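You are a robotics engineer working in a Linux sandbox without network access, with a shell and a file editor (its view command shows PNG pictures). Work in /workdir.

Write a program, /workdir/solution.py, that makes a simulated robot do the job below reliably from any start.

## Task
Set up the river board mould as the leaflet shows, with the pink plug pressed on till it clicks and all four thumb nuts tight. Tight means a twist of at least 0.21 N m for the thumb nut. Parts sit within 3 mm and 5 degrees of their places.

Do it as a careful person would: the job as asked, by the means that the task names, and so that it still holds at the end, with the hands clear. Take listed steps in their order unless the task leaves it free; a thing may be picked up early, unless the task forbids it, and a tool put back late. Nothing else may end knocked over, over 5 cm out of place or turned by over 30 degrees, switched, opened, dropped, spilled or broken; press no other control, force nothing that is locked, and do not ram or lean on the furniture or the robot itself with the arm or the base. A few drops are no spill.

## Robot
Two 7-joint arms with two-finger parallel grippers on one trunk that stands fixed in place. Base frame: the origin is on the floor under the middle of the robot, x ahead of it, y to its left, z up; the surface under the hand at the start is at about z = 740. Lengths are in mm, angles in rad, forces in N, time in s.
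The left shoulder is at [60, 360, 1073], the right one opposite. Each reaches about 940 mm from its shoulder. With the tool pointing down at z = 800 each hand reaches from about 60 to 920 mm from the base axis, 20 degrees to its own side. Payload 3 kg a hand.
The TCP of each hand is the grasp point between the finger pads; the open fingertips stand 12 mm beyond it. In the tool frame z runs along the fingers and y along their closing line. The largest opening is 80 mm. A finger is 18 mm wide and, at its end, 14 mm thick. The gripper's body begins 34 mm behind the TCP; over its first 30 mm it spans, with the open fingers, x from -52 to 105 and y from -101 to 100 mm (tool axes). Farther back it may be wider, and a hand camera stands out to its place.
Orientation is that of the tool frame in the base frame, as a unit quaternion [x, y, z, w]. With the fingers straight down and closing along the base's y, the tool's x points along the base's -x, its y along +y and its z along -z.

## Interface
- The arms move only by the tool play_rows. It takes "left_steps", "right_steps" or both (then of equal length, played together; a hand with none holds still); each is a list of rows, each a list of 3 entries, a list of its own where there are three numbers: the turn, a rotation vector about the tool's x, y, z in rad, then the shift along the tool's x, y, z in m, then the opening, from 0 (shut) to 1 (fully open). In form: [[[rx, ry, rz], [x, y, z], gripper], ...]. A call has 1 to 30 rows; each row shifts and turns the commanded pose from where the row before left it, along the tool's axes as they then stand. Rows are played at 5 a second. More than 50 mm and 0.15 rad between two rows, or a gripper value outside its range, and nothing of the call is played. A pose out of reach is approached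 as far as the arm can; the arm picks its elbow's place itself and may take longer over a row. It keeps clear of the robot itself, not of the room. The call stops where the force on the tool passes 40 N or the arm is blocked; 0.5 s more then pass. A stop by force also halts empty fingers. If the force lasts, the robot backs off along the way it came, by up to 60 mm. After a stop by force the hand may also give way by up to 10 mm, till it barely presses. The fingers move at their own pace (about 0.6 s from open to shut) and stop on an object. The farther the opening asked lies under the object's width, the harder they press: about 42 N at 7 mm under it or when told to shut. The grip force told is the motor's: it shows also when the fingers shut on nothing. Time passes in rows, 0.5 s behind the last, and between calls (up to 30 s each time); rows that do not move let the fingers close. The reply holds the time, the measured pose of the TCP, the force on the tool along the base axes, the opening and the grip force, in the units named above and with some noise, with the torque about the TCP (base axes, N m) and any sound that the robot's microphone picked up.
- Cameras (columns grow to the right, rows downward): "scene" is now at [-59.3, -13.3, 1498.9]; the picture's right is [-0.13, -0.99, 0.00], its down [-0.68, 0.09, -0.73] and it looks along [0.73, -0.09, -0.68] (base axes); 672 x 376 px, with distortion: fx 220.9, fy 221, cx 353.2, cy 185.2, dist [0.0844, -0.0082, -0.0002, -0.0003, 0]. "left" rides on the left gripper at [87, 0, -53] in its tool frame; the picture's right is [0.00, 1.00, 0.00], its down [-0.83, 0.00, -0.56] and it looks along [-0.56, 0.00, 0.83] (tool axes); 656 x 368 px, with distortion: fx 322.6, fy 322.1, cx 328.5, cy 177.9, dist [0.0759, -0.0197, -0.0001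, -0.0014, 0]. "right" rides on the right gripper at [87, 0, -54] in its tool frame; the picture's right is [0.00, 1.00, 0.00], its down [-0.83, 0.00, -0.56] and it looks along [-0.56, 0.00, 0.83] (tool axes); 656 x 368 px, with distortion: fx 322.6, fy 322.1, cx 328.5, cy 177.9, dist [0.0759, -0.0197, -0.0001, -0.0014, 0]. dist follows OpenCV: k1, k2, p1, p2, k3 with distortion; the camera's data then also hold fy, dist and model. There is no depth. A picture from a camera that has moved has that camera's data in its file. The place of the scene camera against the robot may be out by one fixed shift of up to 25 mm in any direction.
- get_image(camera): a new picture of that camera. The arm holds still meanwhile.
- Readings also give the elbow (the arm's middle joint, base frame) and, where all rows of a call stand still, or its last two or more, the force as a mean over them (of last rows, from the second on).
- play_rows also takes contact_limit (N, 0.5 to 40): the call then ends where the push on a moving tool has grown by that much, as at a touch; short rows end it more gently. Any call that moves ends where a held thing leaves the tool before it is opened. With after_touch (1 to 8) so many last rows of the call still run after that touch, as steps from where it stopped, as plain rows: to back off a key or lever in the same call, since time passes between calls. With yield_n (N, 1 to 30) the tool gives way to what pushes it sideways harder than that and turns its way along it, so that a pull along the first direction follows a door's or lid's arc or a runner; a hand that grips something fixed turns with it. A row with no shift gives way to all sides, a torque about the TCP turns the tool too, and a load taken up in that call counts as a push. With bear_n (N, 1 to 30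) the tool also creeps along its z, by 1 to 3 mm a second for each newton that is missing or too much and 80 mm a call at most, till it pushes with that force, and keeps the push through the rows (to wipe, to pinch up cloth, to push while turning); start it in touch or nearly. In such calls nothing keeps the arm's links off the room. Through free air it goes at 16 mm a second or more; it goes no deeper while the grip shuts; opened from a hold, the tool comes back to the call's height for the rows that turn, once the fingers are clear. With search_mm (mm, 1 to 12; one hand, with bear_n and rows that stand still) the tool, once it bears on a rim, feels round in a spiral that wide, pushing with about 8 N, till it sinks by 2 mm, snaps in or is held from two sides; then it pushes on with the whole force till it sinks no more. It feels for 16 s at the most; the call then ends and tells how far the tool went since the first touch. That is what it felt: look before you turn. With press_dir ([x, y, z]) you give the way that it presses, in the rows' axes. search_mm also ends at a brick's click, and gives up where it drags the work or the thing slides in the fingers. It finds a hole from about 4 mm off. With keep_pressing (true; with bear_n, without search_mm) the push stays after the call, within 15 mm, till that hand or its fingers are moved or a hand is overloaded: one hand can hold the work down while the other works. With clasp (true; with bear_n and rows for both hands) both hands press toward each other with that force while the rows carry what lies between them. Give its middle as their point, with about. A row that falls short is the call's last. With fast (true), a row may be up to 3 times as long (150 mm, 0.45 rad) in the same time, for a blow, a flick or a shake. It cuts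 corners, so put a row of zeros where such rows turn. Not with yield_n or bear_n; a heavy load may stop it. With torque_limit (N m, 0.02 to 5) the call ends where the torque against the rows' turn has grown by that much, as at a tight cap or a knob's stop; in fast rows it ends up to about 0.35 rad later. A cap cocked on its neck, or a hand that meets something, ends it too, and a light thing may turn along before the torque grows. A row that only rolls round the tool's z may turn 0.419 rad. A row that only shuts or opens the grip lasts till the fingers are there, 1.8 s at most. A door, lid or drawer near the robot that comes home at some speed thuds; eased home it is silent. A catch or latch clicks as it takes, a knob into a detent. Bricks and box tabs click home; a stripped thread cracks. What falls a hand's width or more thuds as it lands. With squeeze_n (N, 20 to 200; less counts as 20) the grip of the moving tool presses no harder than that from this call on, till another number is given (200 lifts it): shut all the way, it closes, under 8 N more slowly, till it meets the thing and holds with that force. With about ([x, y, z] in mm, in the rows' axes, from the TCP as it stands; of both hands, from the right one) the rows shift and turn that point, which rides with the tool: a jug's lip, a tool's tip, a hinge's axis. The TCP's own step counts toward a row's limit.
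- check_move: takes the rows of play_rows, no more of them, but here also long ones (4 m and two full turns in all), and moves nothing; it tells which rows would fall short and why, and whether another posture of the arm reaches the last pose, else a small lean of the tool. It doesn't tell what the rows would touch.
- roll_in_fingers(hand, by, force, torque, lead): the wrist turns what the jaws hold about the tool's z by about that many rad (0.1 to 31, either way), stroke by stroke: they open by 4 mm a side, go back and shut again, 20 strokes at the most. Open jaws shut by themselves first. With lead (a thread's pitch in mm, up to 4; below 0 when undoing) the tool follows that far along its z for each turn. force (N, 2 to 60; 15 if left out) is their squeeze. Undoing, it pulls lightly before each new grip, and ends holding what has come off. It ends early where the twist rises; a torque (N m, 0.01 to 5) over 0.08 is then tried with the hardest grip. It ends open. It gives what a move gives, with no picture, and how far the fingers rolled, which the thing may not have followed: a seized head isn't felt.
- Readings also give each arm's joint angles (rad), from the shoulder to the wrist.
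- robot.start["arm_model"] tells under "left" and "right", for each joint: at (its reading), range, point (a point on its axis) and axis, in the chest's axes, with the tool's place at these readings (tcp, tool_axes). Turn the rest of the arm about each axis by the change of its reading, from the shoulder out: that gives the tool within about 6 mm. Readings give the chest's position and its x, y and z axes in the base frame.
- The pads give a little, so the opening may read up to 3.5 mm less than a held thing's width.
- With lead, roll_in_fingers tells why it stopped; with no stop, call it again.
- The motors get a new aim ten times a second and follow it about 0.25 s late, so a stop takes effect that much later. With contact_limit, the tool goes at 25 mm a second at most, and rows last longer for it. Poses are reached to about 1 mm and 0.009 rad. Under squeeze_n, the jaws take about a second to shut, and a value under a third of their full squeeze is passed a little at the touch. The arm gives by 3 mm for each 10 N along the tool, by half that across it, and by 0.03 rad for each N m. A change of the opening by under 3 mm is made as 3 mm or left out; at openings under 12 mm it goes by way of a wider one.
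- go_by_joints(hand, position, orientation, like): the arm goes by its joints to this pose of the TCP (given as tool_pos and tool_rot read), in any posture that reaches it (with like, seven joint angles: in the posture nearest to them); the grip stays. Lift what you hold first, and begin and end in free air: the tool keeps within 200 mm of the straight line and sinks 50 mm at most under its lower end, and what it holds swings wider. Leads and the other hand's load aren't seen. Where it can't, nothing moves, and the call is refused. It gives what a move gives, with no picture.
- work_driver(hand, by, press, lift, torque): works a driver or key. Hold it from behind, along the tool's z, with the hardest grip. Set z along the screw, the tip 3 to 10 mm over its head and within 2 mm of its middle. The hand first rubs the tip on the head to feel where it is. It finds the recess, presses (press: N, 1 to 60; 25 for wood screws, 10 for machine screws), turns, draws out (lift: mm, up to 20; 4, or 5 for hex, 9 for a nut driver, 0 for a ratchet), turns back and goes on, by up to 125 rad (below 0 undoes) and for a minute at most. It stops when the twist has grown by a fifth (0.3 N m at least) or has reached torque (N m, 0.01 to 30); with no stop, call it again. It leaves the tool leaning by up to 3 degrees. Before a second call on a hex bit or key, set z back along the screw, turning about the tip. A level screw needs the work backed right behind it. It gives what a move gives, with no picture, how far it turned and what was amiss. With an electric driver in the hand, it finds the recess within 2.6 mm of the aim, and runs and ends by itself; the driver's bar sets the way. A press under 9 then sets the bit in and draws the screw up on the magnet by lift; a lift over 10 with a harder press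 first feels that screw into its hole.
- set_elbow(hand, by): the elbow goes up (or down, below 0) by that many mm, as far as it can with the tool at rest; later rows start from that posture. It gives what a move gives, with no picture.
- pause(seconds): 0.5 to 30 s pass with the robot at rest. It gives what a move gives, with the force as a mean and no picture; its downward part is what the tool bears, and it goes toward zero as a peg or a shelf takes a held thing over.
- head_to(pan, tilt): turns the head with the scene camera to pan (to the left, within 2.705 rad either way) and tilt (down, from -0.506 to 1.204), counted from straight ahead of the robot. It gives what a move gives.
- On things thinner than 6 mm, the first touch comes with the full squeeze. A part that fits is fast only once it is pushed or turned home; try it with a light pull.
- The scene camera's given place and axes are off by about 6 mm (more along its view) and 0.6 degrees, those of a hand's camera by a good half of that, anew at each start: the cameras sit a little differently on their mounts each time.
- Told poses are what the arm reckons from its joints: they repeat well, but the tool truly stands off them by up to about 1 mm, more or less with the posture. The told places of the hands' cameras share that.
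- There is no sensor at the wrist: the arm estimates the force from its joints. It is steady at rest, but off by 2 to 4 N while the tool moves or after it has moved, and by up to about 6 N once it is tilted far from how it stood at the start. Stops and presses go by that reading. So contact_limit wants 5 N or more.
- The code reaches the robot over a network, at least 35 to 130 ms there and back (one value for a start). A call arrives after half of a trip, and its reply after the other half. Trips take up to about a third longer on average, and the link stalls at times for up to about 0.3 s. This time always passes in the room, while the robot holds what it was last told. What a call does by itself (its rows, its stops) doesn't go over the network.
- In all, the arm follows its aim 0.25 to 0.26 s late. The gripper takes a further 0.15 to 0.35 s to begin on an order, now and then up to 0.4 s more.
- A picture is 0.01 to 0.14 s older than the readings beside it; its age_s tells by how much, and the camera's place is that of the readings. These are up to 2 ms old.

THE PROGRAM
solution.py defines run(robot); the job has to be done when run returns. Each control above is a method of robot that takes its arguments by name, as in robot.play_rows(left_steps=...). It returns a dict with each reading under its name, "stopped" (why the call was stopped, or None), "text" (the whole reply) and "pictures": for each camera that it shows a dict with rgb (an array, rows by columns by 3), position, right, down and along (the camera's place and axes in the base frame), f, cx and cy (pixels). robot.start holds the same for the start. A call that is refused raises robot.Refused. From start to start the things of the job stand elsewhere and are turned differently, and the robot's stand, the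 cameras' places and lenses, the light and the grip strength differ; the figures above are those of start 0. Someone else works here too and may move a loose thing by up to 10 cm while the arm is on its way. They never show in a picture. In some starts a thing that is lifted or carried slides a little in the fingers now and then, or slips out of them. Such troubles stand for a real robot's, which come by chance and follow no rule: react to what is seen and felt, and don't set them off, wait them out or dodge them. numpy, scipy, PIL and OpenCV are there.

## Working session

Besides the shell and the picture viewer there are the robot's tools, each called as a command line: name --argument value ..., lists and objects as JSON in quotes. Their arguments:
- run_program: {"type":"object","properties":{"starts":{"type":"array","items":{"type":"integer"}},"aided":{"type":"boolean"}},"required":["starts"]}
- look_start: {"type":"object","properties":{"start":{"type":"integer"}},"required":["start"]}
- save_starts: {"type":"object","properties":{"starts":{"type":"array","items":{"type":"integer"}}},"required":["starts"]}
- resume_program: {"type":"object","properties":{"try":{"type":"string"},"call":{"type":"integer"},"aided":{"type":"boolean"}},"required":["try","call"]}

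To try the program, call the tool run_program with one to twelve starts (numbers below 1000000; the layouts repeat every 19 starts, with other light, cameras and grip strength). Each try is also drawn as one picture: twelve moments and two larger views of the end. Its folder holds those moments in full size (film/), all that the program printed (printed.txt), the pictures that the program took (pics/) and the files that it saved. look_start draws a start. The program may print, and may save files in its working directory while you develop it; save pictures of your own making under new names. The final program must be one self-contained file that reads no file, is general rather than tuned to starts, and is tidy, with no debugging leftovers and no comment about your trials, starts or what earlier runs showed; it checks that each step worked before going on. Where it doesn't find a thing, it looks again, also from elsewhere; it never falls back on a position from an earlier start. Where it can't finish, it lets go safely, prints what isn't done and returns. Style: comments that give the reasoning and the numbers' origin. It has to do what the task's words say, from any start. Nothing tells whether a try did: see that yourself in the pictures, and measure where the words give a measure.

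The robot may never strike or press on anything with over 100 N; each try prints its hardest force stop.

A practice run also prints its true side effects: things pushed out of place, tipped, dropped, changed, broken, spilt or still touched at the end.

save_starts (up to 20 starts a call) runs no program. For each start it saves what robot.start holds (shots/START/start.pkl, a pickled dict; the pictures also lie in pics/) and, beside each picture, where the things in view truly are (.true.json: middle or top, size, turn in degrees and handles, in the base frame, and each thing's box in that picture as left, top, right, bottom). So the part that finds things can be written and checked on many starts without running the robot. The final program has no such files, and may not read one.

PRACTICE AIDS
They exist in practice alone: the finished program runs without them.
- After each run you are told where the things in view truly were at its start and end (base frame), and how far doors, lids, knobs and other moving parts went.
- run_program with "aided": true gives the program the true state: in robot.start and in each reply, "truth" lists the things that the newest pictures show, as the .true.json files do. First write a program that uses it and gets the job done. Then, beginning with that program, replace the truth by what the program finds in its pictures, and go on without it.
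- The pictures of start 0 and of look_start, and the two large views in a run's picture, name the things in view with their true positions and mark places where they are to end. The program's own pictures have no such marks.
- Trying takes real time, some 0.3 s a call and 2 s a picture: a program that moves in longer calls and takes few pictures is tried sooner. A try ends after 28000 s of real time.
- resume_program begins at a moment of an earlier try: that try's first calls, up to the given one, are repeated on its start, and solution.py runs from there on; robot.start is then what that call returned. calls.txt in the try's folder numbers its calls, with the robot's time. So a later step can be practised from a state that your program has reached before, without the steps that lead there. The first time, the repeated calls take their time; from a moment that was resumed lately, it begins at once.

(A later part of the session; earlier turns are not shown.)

run_program --starts '[1,2,3,4,6,8,12,15]' --aided true

```text
start 1: the program crashed; ended at 52 s after 29 calls; force stops 0; side effects: none; picture: runs/007_start1/film.png
truly, at the start (base frame, mm): mould base middle [710.0, -176.0, 792.0], turned -94.0 degrees; long wall middle [768.0, 6.0, 770.0], turned 176.0 degrees; end wall middle [847.0, 130.0, 770.0], turned -94.0 degrees; walnut slab middle [747.0, 70.0, 762.0], turned -4.0 degrees; press block middle [697.0, 140.0, 760.0], turned -94.0 degrees; clamp bar middle [825.0, 187.0, 765.0], turned -94.0 degrees; long wall middle [743.0, -365.0, 770.0], turned -4.0 degrees; end wall middle [804.0, -498.0, 770.0], turned -94.0 degrees; maple slab middle [713.0, -426.0, 762.0], turned 176.0 degrees; press block middle [654.0, -488.0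, 760.0], turned -94.0 degrees; clamp bar middle [775.0, -552.0, 765.0], turned -94.0 degrees; thick washer middle [794.0, 247.0, 761.0], turned -94.0 degrees; thick washer middle [859.0, 243.0, 761.0], turned -94.0 degrees; thick washer middle [736.0, -607.0, 761.0], turned -94.0 degrees; thick washer middle [801.0, -611.0, 761.0], turned -94.0 degrees; thumb nut middle [698.0, 197.0, 760.0], turned -4.0 degrees
truly, at the end (base frame, mm): mould base middle [710.0, -176.0, 792.0], turned -94.0 degrees; long wall middle [768.0, 6.0, 770.0], turned 176.0 degrees; end wall middle [847.0, 130.0, 770.0], turned -94.0 degrees; walnut slab middle [747.0, 70.0, 762.0], turned -4.0 degrees; press block middle [697.0, 140.0, 760.0], turned -94.0 degrees; clamp bar middle [825.0, 187.0, 765.0], turned -94.0 degrees; long wall middle [743.0, -365.0, 770.0], turned -4.0 degrees; end wall middle [804.0, -498.0, 770.0], turned -94.0 degrees; maple slab middle [713.0, -426.0, 762.0], turned 176.0 degrees; press block middle [654.0, -488.0, 760.0], turned -94.0 degrees; clamp bar middle [775.0, -552.0, 765.0], turned -94.0 degrees; thick washer middle [794.0, 247.0, 761.0], turned -94.0 degrees; thick washer middle [859.0, 243.0, 761.0], turned -94.0 degrees; thick washer middle [736.0, -607.0, 761.0], turned -94.0 degrees; thick washer middle [801.0, -611.0, 761.0], turned -94.0 degrees; thumb nut middle [698.0, 197.0, 760.0], turned -4.0 degrees
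87.96038849199401 207.07177 [  60.   359.8 1073.1] [np.float64(-3.64774), np.float64(2.07694)]
right [ 622. -170. 1069.] [ 5.8104e+02 -4.0000e-01] 0.0 0.365 [ 0.07 -0.25  0.54  0.13 -0.13 -0.19] 4.6
right [ 687. -475.  978.] [5.9963e+02 1.1000e-01] 0.0 -0.131 [-0.01  0.63  0.52  0.13 -0.13 -0.19] 8.0
right [ 729. -555.  978.] [611.06   1.76] 0.0 -1.627 [-0.41 -0.18  0.14 -0.2  -0.01 -0.2 ] 12.1
right [ 774. -359.  978.] [599.51   2.89] 0.0 -2.695 [-0.28 -0.71  0.47 -0.19 -0.16  0.16] 15.8
right [ 735. -248.  942.] [610.34   1.31] 0.0 -1.148 [-0.09 -0.09  0.11 -0.13 -0.09 -0.11] 22.3
right [ 702. -147.  942.] [592.1   -1.58] 0.0 1.398 [-0.18 -0.22  0.4   0.1  -0.16 -0.07] 28.2
left [728. 103. 978.] [6.7427e+02 2.9000e-01] 0.0 0.325 [ 0.46 -0.19  0.19 -0.09 -0.13 -0.33] 35.8
left [781. 197. 978.] [667.18  -1.4 ] 0.0 -1.222 [ 0.55  0.29 -0.6  -0.06  0.15  0.06] 39.9
left [780.  -5. 981.] [683.26  -2.53] 0.0 -2.29 [ 0.05  0.2  -0.38  0.13  0.08  0.  ] 43.6
Traceback (most recent call last):
  File "solution.py", line 319, in run
    a.move(T)
    ~~~~~~^^^
  File "solution.py", line 292, in move
    raise Trouble(f"the {self.name} hand did not get where it should: {stopped}")
<run_path>.Trouble: the left hand did not get where it should: None

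start 2: the program crashed; ended at 53 s after 31 calls; force stops 0; side effects: none; picture: runs/007_start2/film.png
truly, at the start (base frame, mm): mould base middle [703.0, -154.0, 792.0], turned -91.0 degrees; long wall middle [750.0, 31.0, 770.0], turned 179.0 degrees; end wall middle [821.0, 160.0, 770.0], turned -91.0 degrees; walnut slab middle [725.0, 94.0, 762.0], turned -1.0 degrees; press block middle [671.0, 161.0, 760.0], turned -91.0 degrees; clamp bar middle [797.0, 215.0, 765.0], turned -91.0 degrees; long wall middle [746.0, -340.0, 770.0], turned -1.0 degrees; end wall middle [815.0, -470.0, 770.0], turned -91.0 degrees; maple slab middle [721.0, -404.0, 762.0], turned 179.0 degrees; press block middle [665.0, -469.0, 760.0], turned -91.0 degrees; clamp bar middle [790.0, -525.0, 765.0], turned -91.0 degrees; thick washer middle [762.0, 273.0, 761.0], turned -91.0 degrees; thick washer middle [827.0, 273.0, 761.0], turned -91.0 degrees; thick washer middle [754.0, -583.0, 761.0], turned -91.0 degrees; thick washer middle [819.0, -583.0, 761.0], turned -91.0 degrees; thumb nut middle [669.0, 218.0, 760.0], turned -1.0 degrees
truly, at the end (base frame, mm): mould base middle [703.0, -154.0, 792.0], turned -91.0 degrees; long wall middle [750.0, 31.0, 770.0], turned 179.0 degrees; end wall middle [821.0, 160.0, 770.0], turned -91.0 degrees; walnut slab middle [725.0, 94.0, 762.0], turned -1.0 degrees; press block middle [671.0, 161.0, 760.0], turned -91.0 degrees; clamp bar middle [797.0, 215.0, 765.0], turned -91.0 degrees; long wall middle [746.0, -340.0, 770.0], turned -1.0 degrees; end wall middle [815.0, -470.0, 770.0], turned -91.0 degrees; maple slab middle [721.0, -404.0, 762.0], turned 179.0 degrees; press block middle [665.0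, -469.0, 760.0], turned -91.0 degrees; clamp bar middle [790.0, -525.0, 765.0], turned -91.0 degrees; thick washer middle [762.0, 273.0, 761.0], turned -91.0 degrees; thick washer middle [827.0, 273.0, 761.0], turned -91.0 degrees; thick washer middle [754.0, -583.0, 761.0], turned -91.0 degrees; thick washer middle [819.0, -583.0, 761.0], turned -91.0 degrees; thumb nut middle [669.0, 218.0, 760.0], turned -1.0 degrees
88.00407797743303 206.96546 [  60.1  360.1 1072.8] [np.float64(-3.64774), np.float64(2.07694)]
right [ 615. -152. 1069.] [ 5.8033e+02 -3.8000e-01] 0.0 0.365 [-0.05 -0.53  0.12  0.07 -0.13  0.16] 4.8
right [ 696. -454.  978.] [6.0448e+02 1.3000e-01] 0.0 -0.119 [-0.24  0.32  0.37  0.07 -0.13  0.16] 8.1
right [ 741. -532.  978.] [616.55   1.77] 0.0 -1.616 [-0.85 -0.07  0.37 -0.15 -0.02 -0.12] 12.1
right [ 776. -333.  978.] [602.17   2.9 ] 0.0 -2.691 [ 0.31  0.19  0.17 -0.09 -0.08  0.05] 18.3
right [ 732. -225.  942.] [610.49   1.33] 0.0 -1.141 [ 0.46 -0.44 -0.1   0.18 -0.02 -0.09] 22.0
right [ 693. -125.  942.] [591.67  -1.56] 0.0 1.4 [-0.73 -0.31 -0.    0.14  0.06 -0.19] 27.8
left [706. 126. 978.] [6.462e+02 3.300e-01] 0.0 0.328 [ 0.07 -0.39  0.43  0.08 -0.02  0.04] 37.6
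left [755. 222. 978.] [637.36  -1.37] 0.0 -1.192 [-0.17  0.43 -0.12  0.08  0.06  0.06] 41.7
left [764.  20. 981.] [658.9  -2.5] 0.0 -2.234 [ 0.13  0.07 -0.15  0.08 -0.    0.1 ] 45.3
Traceback (most recent call last):
  File "solution.py", line 319, in run
    a.move(T)
    ~~~~~~^^^
  File "solution.py", line 292, in move
    raise Trouble(f"the {self.name} hand did not get where it should: {stopped}")
<run_path>.Trouble: the left hand did not get where it should: None

start 3: the program crashed; ended at 54 s after 31 calls; force stops 0; side effects: none; picture: runs/007_start3/film.png
truly, at the start (base frame, mm): mould base middle [708.0, -159.0, 792.0], turned -93.0 degrees; long wall middle [764.0, 25.0, 770.0], turned 177.0 degrees; end wall middle [841.0, 149.0, 770.0], turned -93.0 degrees; walnut slab middle [743.0, 89.0, 762.0], turned -3.0 degrees; press block middle [691.0, 158.0, 760.0], turned -93.0 degrees; clamp bar middle [819.0, 206.0, 765.0], turned -93.0 degrees; long wall middle [743.0, -347.0, 770.0], turned -3.0 degrees; end wall middle [805.0, -480.0, 770.0], turned -93.0 degrees; maple slab middle [714.0, -409.0, 762.0], turned 177.0 degrees; press block middle [655.0, -471.0, 760.0], turned -93.0 degrees; clamp bar middle [777.0, -533.0, 765.0], turned -93.0 degrees; thick washer middle [788.0, 266.0, 761.0], turned -93.0 degrees; thick washer middle [853.0, 262.0, 761.0], turned -93.0 degrees; thick washer middle [739.0, -589.0, 761.0], turned -93.0 degrees; thick washer middle [803.0, -593.0, 761.0], turned -93.0 degrees; thumb nut middle [692.0, 215.0, 760.0], turned -3.0 degrees
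truly, at the end (base frame, mm): mould base middle [708.0, -159.0, 792.0], turned -93.0 degrees; long wall middle [764.0, 25.0, 770.0], turned 177.0 degrees; end wall middle [841.0, 149.0, 770.0], turned -93.0 degrees; walnut slab middle [743.0, 89.0, 762.0], turned -3.0 degrees; press block middle [691.0, 158.0, 760.0], turned -93.0 degrees; clamp bar middle [819.0, 206.0, 765.0], turned -93.0 degrees; long wall middle [743.0, -347.0, 770.0], turned -3.0 degrees; end wall middle [805.0, -480.0, 770.0], turned -93.0 degrees; maple slab middle [714.0, -409.0, 762.0], turned 177.0 degrees; press block middle [655.0, -471.0, 760.0], turned -93.0 degrees; clamp bar middle [777.0, -533.0, 765.0], turned -93.0 degrees; thick washer middle [788.0, 266.0, 761.0], turned -93.0 degrees; thick washer middle [853.0, 262.0, 761.0], turned -93.0 degrees; thick washer middle [739.0, -589.0, 761.0], turned -93.0 degrees; thick washer middle [803.0, -593.0, 761.0], turned -93.0 degrees; thumb nut middle [692.0, 215.0, 760.0], turned -3.0 degrees
88.05272710353724 207.00863 [  60.1  360.2 1073.1] [np.float64(-3.64774), np.float64(2.07694)]
right [ 620. -154. 1069.] [ 5.8361e+02 -4.1000e-01] 0.0 0.375 [-0.55  0.12  0.23  0.05  0.1  -0.12] 5.2
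right [ 690. -458.  978.] [5.9996e+02 1.0000e-01] 0.0 -0.119 [-0.2   0.09  0.38  0.05  0.1  -0.12] 8.4
right [ 733. -538.  978.] [611.1    1.75] 0.0 -1.607 [-0.33 -0.07  0.26 -0.31  0.15  0.06] 12.4
right [ 775. -341.  978.] [600.84   2.88] 0.0 -2.684 [-0.14 -0.29  0.39 -0.16 -0.28  0.01] 16.0
right [ 734. -231.  942.] [612.7   1.3] 0.0 -1.136 [-0.66  0.5   0.32  0.2  -0.18 -0.22] 19.6
right [ 699. -130.  942.] [594.68  -1.59] 0.0 1.412 [ 0.34  0.75 -0.32  0.44  0.24 -0.03] 28.0
left [721. 121. 978.] [6.6196e+02 2.9000e-01] 0.0 0.293 [ 0.52 -0.44 -0.1  -0.07 -0.01 -0.13] 37.8
left [773. 215. 978.] [654.96  -1.4 ] 0.0 -1.237 [-0.06 -0.46 -0.2   0.19 -0.02 -0.05] 41.8
left [775.  13. 981.] [670.83  -2.53] 0.0 -2.286 [-0.38  0.04 -0.7   0.13 -0.03 -0.04] 45.4
Traceback (most recent call last):
  File "solution.py", line 319, in run
    a.move(T)
    ~~~~~~^^^
  File "solution.py", line 292, in move
    raise Trouble(f"the {self.name} hand did not get where it should: {stopped}")
<run_path>.Trouble: the left hand did not get where it should: None

start 4: the program crashed; ended at 54 s after 31 calls; force stops 0; side effects: none; picture: runs/007_start4/film.png
truly, at the start (base frame, mm): mould base middle [730.0, -166.0, 792.0], turned -88.0 degrees; long wall middle [769.0, 21.0, 770.0], turned -178.0 degrees; end wall middle [834.0, 152.0, 770.0], turned -88.0 degrees; walnut slab middle [741.0, 83.0, 762.0], turned 2.0 degrees; press block middle [684.0, 147.0, 760.0], turned -88.0 degrees; clamp bar middle [807.0, 207.0, 765.0], turned -88.0 degrees; long wall middle [782.0, -351.0, 770.0], turned 2.0 degrees; end wall middle [857.0, -477.0, 770.0], turned -88.0 degrees; maple slab middle [759.0, -415.0, 762.0], turned -178.0 degrees; press block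 middle [707.0, -483.0, 760.0], turned -88.0 degrees; clamp bar middle [834.0, -533.0, 765.0], turned -88.0 degrees; thick washer middle [770.0, 263.0, 761.0], turned -88.0 degrees; thick washer middle [835.0, 266.0, 761.0], turned -88.0 degrees; thick washer middle [801.0, -592.0, 761.0], turned -88.0 degrees; thick washer middle [866.0, -590.0, 761.0], turned -88.0 degrees; thumb nut middle [679.0, 204.0, 760.0], turned 2.0 degrees
truly, at the end (base frame, mm): mould base middle [730.0, -166.0, 792.0], turned -88.0 degrees; long wall middle [769.0, 21.0, 770.0], turned -178.0 degrees; end wall middle [834.0, 152.0, 770.0], turned -88.0 degrees; walnut slab middle [741.0, 83.0, 762.0], turned 2.0 degrees; press block middle [684.0, 147.0, 760.0], turned -88.0 degrees; clamp bar middle [807.0, 207.0, 765.0], turned -88.0 degrees; long wall middle [782.0, -351.0, 770.0], turned 2.0 degrees; end wall middle [857.0, -477.0, 770.0], turned -88.0 degrees; maple slab middle [759.0, -415.0, 762.0], turned -178.0 degrees; press block middle [707.0, -483.0, 760.0], turned -88.0 degrees; clamp bar middle [834.0, -533.0, 765.0], turned -88.0 degrees; thick washer middle [770.0, 263.0, 761.0], turned -88.0 degrees; thick washer middle [835.0, 266.0, 761.0], turned -88.0 degrees; thick washer middle [801.0, -592.0, 761.0], turned -88.0 degrees; thick washer middle [866.0, -590.0, 761.0], turned -88.0 degrees; thumb nut middle [679.0, 204.0, 760.0], turned 2.0 degrees
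87.99872950534971 206.99129 [  60.   359.9 1073. ] [np.float64(-3.64774), np.float64(2.07694)]
right [ 642. -169. 1069.] [ 6.0031e+02 -2.9000e-01] 0.0 0.278 [ 0.55  0.09  0.43  0.06 -0.36  0.05] 4.7
right [ 739. -466.  978.] [6.4736e+02 1.9000e-01] 0.0 -0.185 [ 0.66  0.31 -0.18  0.05 -0.01  0.05] 8.0
right [ 788. -541.  978.] [661.75   1.82] 0.0 -1.686 [-0.75  0.4  -0.12 -0.09 -0.02 -0.04] 12.2
right [ 812. -341.  978.] [637.47   2.97] 0.0 -2.766 [ 0.26  0.37  0.56 -0.32  0.14 -0.09] 18.6
right [ 762. -235.  942.] [635.87   1.4 ] 0.0 -1.225 [ 0.77  0.47 -0.14 -0.18  0.22  0.03] 25.1
right [ 719. -138.  942.] [614.63  -1.48] 0.0 1.328 [ 0.29 -0.26  0.08  0.2  -0.04  0.16] 31.1
left [718. 114. 978.] [6.6087e+02 3.9000e-01] 0.0 0.389 [ 0.29 -0.25  0.06  0.16 -0.01  0.17] 38.5
left [762. 212. 978.] [648.68  -1.31] 0.0 -1.133 [-0.12  0.28  0.7   0.23  0.14 -0.01] 42.6
left [782.  11. 981.] [680.34  -2.45] 0.0 -2.196 [-0.55 -0.31 -0.54  0.05  0.14 -0.15] 46.4
Traceback (most recent call last):
  File "solution.py", line 319, in run
    a.move(T)
    ~~~~~~^^^
  File "solution.py", line 292, in move
    raise Trouble(f"the {self.name} hand did not get where it should: {stopped}")
<run_path>.Trouble: the left hand did not get where it should: None

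start 6: the program crashed; ended at 61 s after 37 calls; force stops 0; side effects: none; picture: runs/007_start6/film.png
truly, at the start (base frame, mm): mould base middle [732.0, -133.0, 792.0], turned -92.0 degrees; long wall middle [782.0, 51.0, 770.0], turned 178.0 degrees; end wall middle [856.0, 178.0, 770.0], turned -92.0 degrees; walnut slab middle [759.0, 115.0, 762.0], turned -2.0 degrees; press block middle [706.0, 183.0, 760.0], turned -92.0 degrees; clamp bar middle [833.0, 234.0, 765.0], turned -92.0 degrees; long wall middle [771.0, -320.0, 770.0], turned -2.0 degrees; end wall middle [837.0, -451.0, 770.0], turned -92.0 degrees; maple slab middle [744.0, -383.0, 762.0], turned 178.0 degrees; press block middle [687.0, -447.0, 760.0], turned -92.0 degrees; clamp bar middle [811.0, -506.0, 765.0], turned -92.0 degrees; thick washer middle [800.0, 293.0, 761.0], turned -92.0 degrees; thick washer middle [865.0, 291.0, 761.0], turned -92.0 degrees; thick washer middle [774.0, -563.0, 761.0], turned -92.0 degrees; thick washer middle [839.0, -565.0, 761.0], turned -92.0 degrees; thumb nut middle [705.0, 240.0, 760.0], turned -2.0 degrees
truly, at the end (base frame, mm): mould base middle [732.0, -133.0, 792.0], turned -92.0 degrees; long wall middle [782.0, 51.0, 770.0], turned 178.0 degrees; end wall middle [856.0, 178.0, 770.0], turned -92.0 degrees; walnut slab middle [759.0, 115.0, 762.0], turned -2.0 degrees; press block middle [706.0, 183.0, 760.0], turned -92.0 degrees; clamp bar middle [833.0, 234.0, 765.0], turned -92.0 degrees; long wall middle [771.0, -320.0, 770.0], turned -2.0 degrees; end wall middle [837.0, -451.0, 770.0], turned -92.0 degrees; maple slab middle [744.0, -383.0, 762.0], turned 178.0 degrees; press block middle [687.0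, -447.0, 760.0], turned -92.0 degrees; clamp bar middle [811.0, -506.0, 765.0], turned -92.0 degrees; thick washer middle [800.0, 293.0, 761.0], turned -92.0 degrees; thick washer middle [865.0, 291.0, 761.0], turned -92.0 degrees; thick washer middle [774.0, -563.0, 761.0], turned -92.0 degrees; thick washer middle [839.0, -565.0, 761.0], turned -92.0 degrees; thumb nut middle [705.0, 240.0, 760.0], turned -2.0 degrees
87.94641412615977 207.01143 [  60.   360.1 1073.1] [np.float64(-3.64774), np.float64(2.07694)]
right [ 644. -130. 1069.] [ 6.1263e+02 -4.2000e-01] 0.0 0.401 [ 0.25  0.12  0.47  0.04 -0.13  0.19] 4.5
right [ 720. -433.  978.] [6.2519e+02 7.0000e-02] 0.0 -0.08 [ 0.49  0.13  0.1   0.06 -0.02 -0.04] 7.8
right [ 764. -511.  978.] [635.48   1.72] 0.0 -1.574 [-0.28 -0.07 -0.04  0.26 -0.02 -0.02] 17.1
right [ 802. -314.  978.] [629.13   2.86] 0.0 -2.648 [-0.22 -0.7   0.58 -0.24 -0.17  0.08] 20.7
right [ 760. -205.  942.] [643.09   1.29] 0.0 -1.126 [-0.15 -0.78  0.41  0.08 -0.02  0.12] 24.4
right [ 723. -104.  942.] [625.38  -1.59] 0.0 1.44 [ 0.59  0.46  0.33 -0.08 -0.16  0.03] 30.2
left [740. 147. 978.] [6.7197e+02 2.7000e-01] 0.0 0.274 [-0.24  0.21 -0.13  0.19 -0.13 -0.14] 45.5
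left [790. 242. 978.] [666.39  -1.43] 0.0 -1.26 [ 0.    0.37 -0.19  0.11  0.14 -0.12] 49.5
left [796.  40. 981.] [677.93  -2.56] 0.0 -2.316 [-0.2   0.32 -0.35  0.13 -0.02 -0.2 ] 53.2
Traceback (most recent call last):
  File "solution.py", line 319, in run
    a.move(T)
    ~~~~~~^^^
  File "solution.py", line 292, in move
    raise Trouble(f"the {self.name} hand did not get where it should: {stopped}")
<run_path>.Trouble: the left hand did not get where it should: None

start 8: the program crashed; ended at 48 s after 27 calls; force stops 0; side effects: none; picture: runs/007_start8/film.png
truly, at the start (base frame, mm): mould base middle [728.0, -125.0, 792.0], turned -89.0 degrees; long wall middle [771.0, 62.0, 770.0], turned -179.0 degrees; end wall middle [840.0, 192.0, 770.0], turned -89.0 degrees; walnut slab middle [745.0, 124.0, 762.0], turned 1.0 degrees; press block middle [690.0, 190.0, 760.0], turned -89.0 degrees; clamp bar middle [814.0, 247.0, 765.0], turned -89.0 degrees; long wall middle [776.0, -310.0, 770.0], turned 1.0 degrees; end wall middle [847.0, -438.0, 770.0], turned -89.0 degrees; maple slab middle [752.0, -374.0, 762.0], turned -179.0 degrees; press block middle [697.0, -440.0, 760.0], turned -89.0 degrees; clamp bar middle [823.0, -493.0, 765.0], turned -89.0 degrees; thick washer middle [778.0, 304.0, 761.0], turned -89.0 degrees; thick washer middle [843.0, 305.0, 761.0], turned -89.0 degrees; thick washer middle [789.0, -552.0, 761.0], turned -89.0 degrees; thick washer middle [854.0, -551.0, 761.0], turned -89.0 degrees; thumb nut middle [686.0, 247.0, 760.0], turned 1.0 degrees
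truly, at the end (base frame, mm): mould base middle [728.0, -125.0, 792.0], turned -89.0 degrees; long wall middle [771.0, 62.0, 770.0], turned -179.0 degrees; end wall middle [840.0, 192.0, 770.0], turned -89.0 degrees; walnut slab middle [745.0, 124.0, 762.0], turned 1.0 degrees; press block middle [690.0, 190.0, 760.0], turned -89.0 degrees; clamp bar middle [814.0, 247.0, 765.0], turned -89.0 degrees; long wall middle [776.0, -310.0, 770.0], turned 1.0 degrees; end wall middle [847.0, -438.0, 770.0], turned -89.0 degrees; maple slab middle [752.0, -374.0, 762.0], turned -179.0 degrees; press block middle [697.0, -440.0, 760.0], turned -89.0 degrees; clamp bar middle [823.0, -493.0, 765.0], turned -89.0 degrees; thick washer middle [778.0, 304.0, 761.0], turned -89.0 degrees; thick washer middle [843.0, 305.0, 761.0], turned -89.0 degrees; thick washer middle [789.0, -552.0, 761.0], turned -89.0 degrees; thick washer middle [854.0, -551.0, 761.0], turned -89.0 degrees; thumb nut middle [686.0, 247.0, 760.0], turned 1.0 degrees
88.07682055504279 207.00398 [  60.   360.  1073.1] [np.float64(-3.64774), np.float64(2.07694)]
right [ 640. -127. 1069.] [ 6.1101e+02 -3.7000e-01] 0.0 0.358 [ 0.14  0.14  0.25  0.28 -0.01 -0.24] 5.0
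right [ 731. -425.  978.] [6.3567e+02 1.1000e-01] 0.0 -0.112 [-0.19  0.08 -0.12  0.28 -0.01 -0.24] 8.2
right [ 780. -501.  978.] [647.37   1.76] 0.0 -1.607 [-0.41 -0.74 -0.47 -0.33 -0.02 -0.01] 12.2
right [ 807. -302.  978.] [634.9   2.9] 0.0 -2.686 [-0.38 -0.54 -0.26  0.18 -0.23  0.11] 15.9
right [ 759. -195.  942.] [643.5    1.33] 0.0 -1.159 [-0.34  0.52  0.07 -0.07  0.06 -0.23] 19.5
right [717. -96. 942.] [624.53  -1.55] 0.0 1.407 [ 0.71 -0.09  0.35  0.15 -0.08 -0.08] 25.4
left [721. 155. 978.] [6.5142e+02 3.2000e-01] 0.0 0.29 [-0.04  0.38  0.    0.02 -0.02  0.08] 32.8
left [766. 253. 978.] [643.21  -1.38] 0.0 -1.229 [ 0.15 -0.41 -0.06 -0.   -0.02 -0.06] 36.8
left [783.  51. 981.] [662.8   -2.51] 0.0 -2.269 [-0.38 -0.61 -0.5   0.09 -0.1  -0.21] 40.5
Traceback (most recent call last):
  File "solution.py", line 319, in run
    a.move(T)
    ~~~~~~^^^
  File "solution.py", line 292, in move
    raise Trouble(f"the {self.name} hand did not get where it should: {stopped}")
<run_path>.Trouble: the left hand did not get where it should: None

start 12: the program ran to its end; ended at 70 s after 37 calls; force stops 0; side effects: none; picture: runs/007_start12/film.png
truly, at the start (base frame, mm): mould base middle [706.0, -121.0, 792.0], turned -87.0 degrees; long wall middle [740.0, 68.0, 770.0], turned -177.0 degrees; end wall middle [803.0, 200.0, 770.0], turned -87.0 degrees; walnut slab middle [712.0, 129.0, 762.0], turned 3.0 degrees; press block middle [653.0, 192.0, 760.0], turned -87.0 degrees; clamp bar middle [774.0, 254.0, 765.0], turned -87.0 degrees; long wall middle [762.0, -304.0, 770.0], turned 3.0 degrees; end wall middle [839.0, -429.0, 770.0], turned -87.0 degrees; maple slab middle [741.0, -368.0, 762.0], turned -177.0 degrees; press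 block middle [690.0, -437.0, 760.0], turned -87.0 degrees; clamp bar middle [818.0, -485.0, 765.0], turned -87.0 degrees; thick washer middle [736.0, 310.0, 761.0], turned -87.0 degrees; thick washer middle [801.0, 314.0, 761.0], turned -87.0 degrees; thick washer middle [786.0, -545.0, 761.0], turned -87.0 degrees; thick washer middle [851.0, -541.0, 761.0], turned -87.0 degrees; thumb nut middle [647.0, 248.0, 760.0], turned 3.0 degrees
truly, at the end (base frame, mm): mould base middle [706.0, -121.0, 792.0], turned -87.0 degrees; long wall middle [740.0, 68.0, 770.0], turned -177.0 degrees; end wall middle [803.0, 200.0, 770.0], turned -87.0 degrees; walnut slab middle [712.0, 129.0, 762.0], turned 3.0 degrees; press block middle [653.0, 192.0, 760.0], turned -87.0 degrees; clamp bar middle [774.0, 254.0, 765.0], turned -87.0 degrees; long wall middle [762.0, -304.0, 770.0], turned 3.0 degrees; end wall middle [839.0, -429.0, 770.0], turned -87.0 degrees; maple slab middle [741.0, -368.0, 762.0], turned -177.0 degrees; press block middle [690.0, -437.0, 760.0], turned -87.0 degrees; clamp bar middle [818.0, -485.0, 765.0], turned -87.0 degrees; thick washer middle [736.0, 310.0, 761.0], turned -87.0 degrees; thick washer middle [786.0, -545.0, 761.0], turned -87.0 degrees; thick washer middle [851.0, -541.0, 761.0], turned -87.0 degrees; thumb nut middle [647.0, 248.0, 760.0], turned 3.0 degrees; thumb nut middle [666.0, 309.0, 760.0], turned 3.0 degrees
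88.06385141646088 206.98154000000002 [  59.8  360.  1073. ] [np.float64(-3.64774), np.float64(2.07694)]
right [ 618. -126. 1069.] [ 5.9291e+02 -3.5000e-01] 0.0 0.337 [-0.12  0.1   0.61 -0.12 -0.13 -0.23] 4.7
right [ 720. -421.  978.] [6.241e+02 1.400e-01] 0.0 -0.136 [-0.54  0.46 -0.19 -0.12 -0.13 -0.23] 8.1
right [ 771. -495.  978.] [636.81   1.79] 0.0 -1.63 [-0.41 -0.46 -0.26 -0.   -0.02 -0.17] 12.3
right [ 791. -295.  978.] [619.89   2.92] 0.0 -2.704 [-0.83  0.09 -0.14  0.05  0.12 -0.09] 18.9
right [ 740. -190.  942.] [625.29   1.35] 0.0 -1.161 [-0.06  0.25 -0.19  0.07 -0.1  -0.  ] 22.6
right [694. -93. 942.] [605.7   -1.53] 0.0 1.391 [ 0.15 -0.62  0.56  0.37 -0.07  0.19] 28.6
left [689. 159. 978.] [6.2029e+02 3.6000e-01] 0.0 0.353 [-0.62  0.45 -0.61  0.06 -0.01  0.24] 38.8
left [731. 258. 978.] [609.81  -1.35] 0.0 -1.159 [ 0.05 -0.21 -0.08 -0.27 -0.27  0.13] 45.7
left [755.  57. 981.] [636.46  -2.47] 0.0 -2.169 [-0.11 -0.04 -0.43  0.11  0.28  0.04] 52.2
left [716. -64. 960.] [710.55  -1.27] 1.06 -1.143 [ 0.26 -0.6   0.32 -0.08  0.51  0.06] 55.5
left [633. -75. 950.] [636.73   0.7 ] 0.0 0.749 [ 0.31 -0.11 -0.41 -0.11 -0.12  0.14] 62.9

start 15: the program crashed; ended at 61 s after 37 calls; force stops 0; side effects: none; picture: runs/007_start15/film.png
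truly, at the start (base frame, mm): mould base middle [741.0, -147.0, 792.0], turned -90.0 degrees; long wall middle [785.0, 39.0, 770.0], turned -180.0 degrees; end wall middle [855.0, 168.0, 770.0], turned -90.0 degrees; walnut slab middle [760.0, 102.0, 762.0], turned 0.0 degrees; press block middle [705.0, 168.0, 760.0], turned -90.0 degrees; clamp bar middle [830.0, 223.0, 765.0], turned -90.0 degrees; long wall middle [786.0, -333.0, 770.0], turned 0.0 degrees; end wall middle [856.0, -462.0, 770.0], turned -90.0 degrees; maple slab middle [761.0, -396.0, 762.0], turned -180.0 degrees; press block middle [706.0, -462.0, 760.0], turned -90.0 degrees; clamp bar middle [831.0, -517.0, 765.0], turned -90.0 degrees; thick washer middle [795.0, 281.0, 761.0], turned -90.0 degrees; thick washer middle [860.0, 281.0, 761.0], turned -90.0 degrees; thick washer middle [796.0, -575.0, 761.0], turned -90.0 degrees; thumb nut middle [702.0, 225.0, 760.0], turned 0.0 degrees; thumb nut middle [725.0, 284.0, 760.0], turned 0.0 degrees
truly, at the end (base frame, mm): mould base middle [741.0, -147.0, 792.0], turned -90.0 degrees; long wall middle [785.0, 39.0, 770.0], turned -180.0 degrees; end wall middle [855.0, 168.0, 770.0], turned -90.0 degrees; walnut slab middle [760.0, 102.0, 762.0], turned 0.0 degrees; press block middle [705.0, 168.0, 760.0], turned -90.0 degrees; clamp bar middle [830.0, 223.0, 765.0], turned -90.0 degrees; long wall middle [786.0, -333.0, 770.0], turned 0.0 degrees; end wall middle [856.0, -462.0, 770.0], turned -90.0 degrees; maple slab middle [761.0, -396.0, 762.0], turned -180.0 degrees; press block middle [706.0, -462.0, 760.0], turned -90.0 degrees; clamp bar middle [831.0, -517.0, 765.0], turned -90.0 degrees; thick washer middle [795.0, 281.0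, 761.0], turned -90.0 degrees; thick washer middle [860.0, 281.0, 761.0], turned -90.0 degrees; thick washer middle [796.0, -575.0, 761.0], turned -90.0 degrees; thick washer middle [861.0, -575.0, 761.0], turned -90.0 degrees; thumb nut middle [702.0, 225.0, 760.0], turned 0.0 degrees
88.04356400632814 207.00312 [  59.8  360.1 1073.1] [np.float64(-3.64774), np.float64(2.07694)]
right [ 653. -147. 1069.] [ 6.1602e+02 -3.5000e-01] 0.0 0.349 [-0.46 -0.5   0.15 -0.12  0.1   0.1 ] 10.4
right [ 739. -447.  978.] [6.4584e+02 1.3000e-01] 0.0 -0.117 [-0.37  0.    0.15 -0.22  0.21 -0.13] 16.3
right [ 786. -524.  978.] [658.06   1.77] 0.0 -1.618 [-0.64 -0.1   0.51 -0.07 -0.18 -0.09] 20.4
right [ 817. -325.  978.] [643.36   2.91] 0.0 -2.7 [-0.85 -0.3  -0.34  0.17 -0.34 -0.2 ] 24.0
right [ 771. -218.  942.] [649.74   1.35] 0.0 -1.162 [0.13 0.1  0.15 0.23 0.15 0.18] 30.3
right [ 731. -118.  942.] [630.22  -1.54] 0.0 1.401 [-0.12  0.01  0.01  0.1  -0.26 -0.03] 36.2
left [739. 133. 978.] [6.7494e+02 3.2000e-01] 0.0 0.311 [ 0.18  0.7   0.45  0.11 -0.02  0.01] 46.2
left [786. 230. 978.] [666.46  -1.37] 0.0 -1.225 [ 0.08  0.2   0.43 -0.01  0.06  0.08] 50.2
left [799.  28. 981.] [686.79  -2.51] 0.11 -2.293 [-0.44 -0.57  0.21 -0.03 -0.01 -0.07] 53.9
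Traceback (most recent call last):
  File "solution.py", line 319, in run
    a.move(T)
    ~~~~~~^^^
  File "solution.py", line 292, in move
    raise Trouble(f"the {self.name} hand did not get where it should: {stopped}")
<run_path>.Trouble: the left hand did not get where it should: None
```

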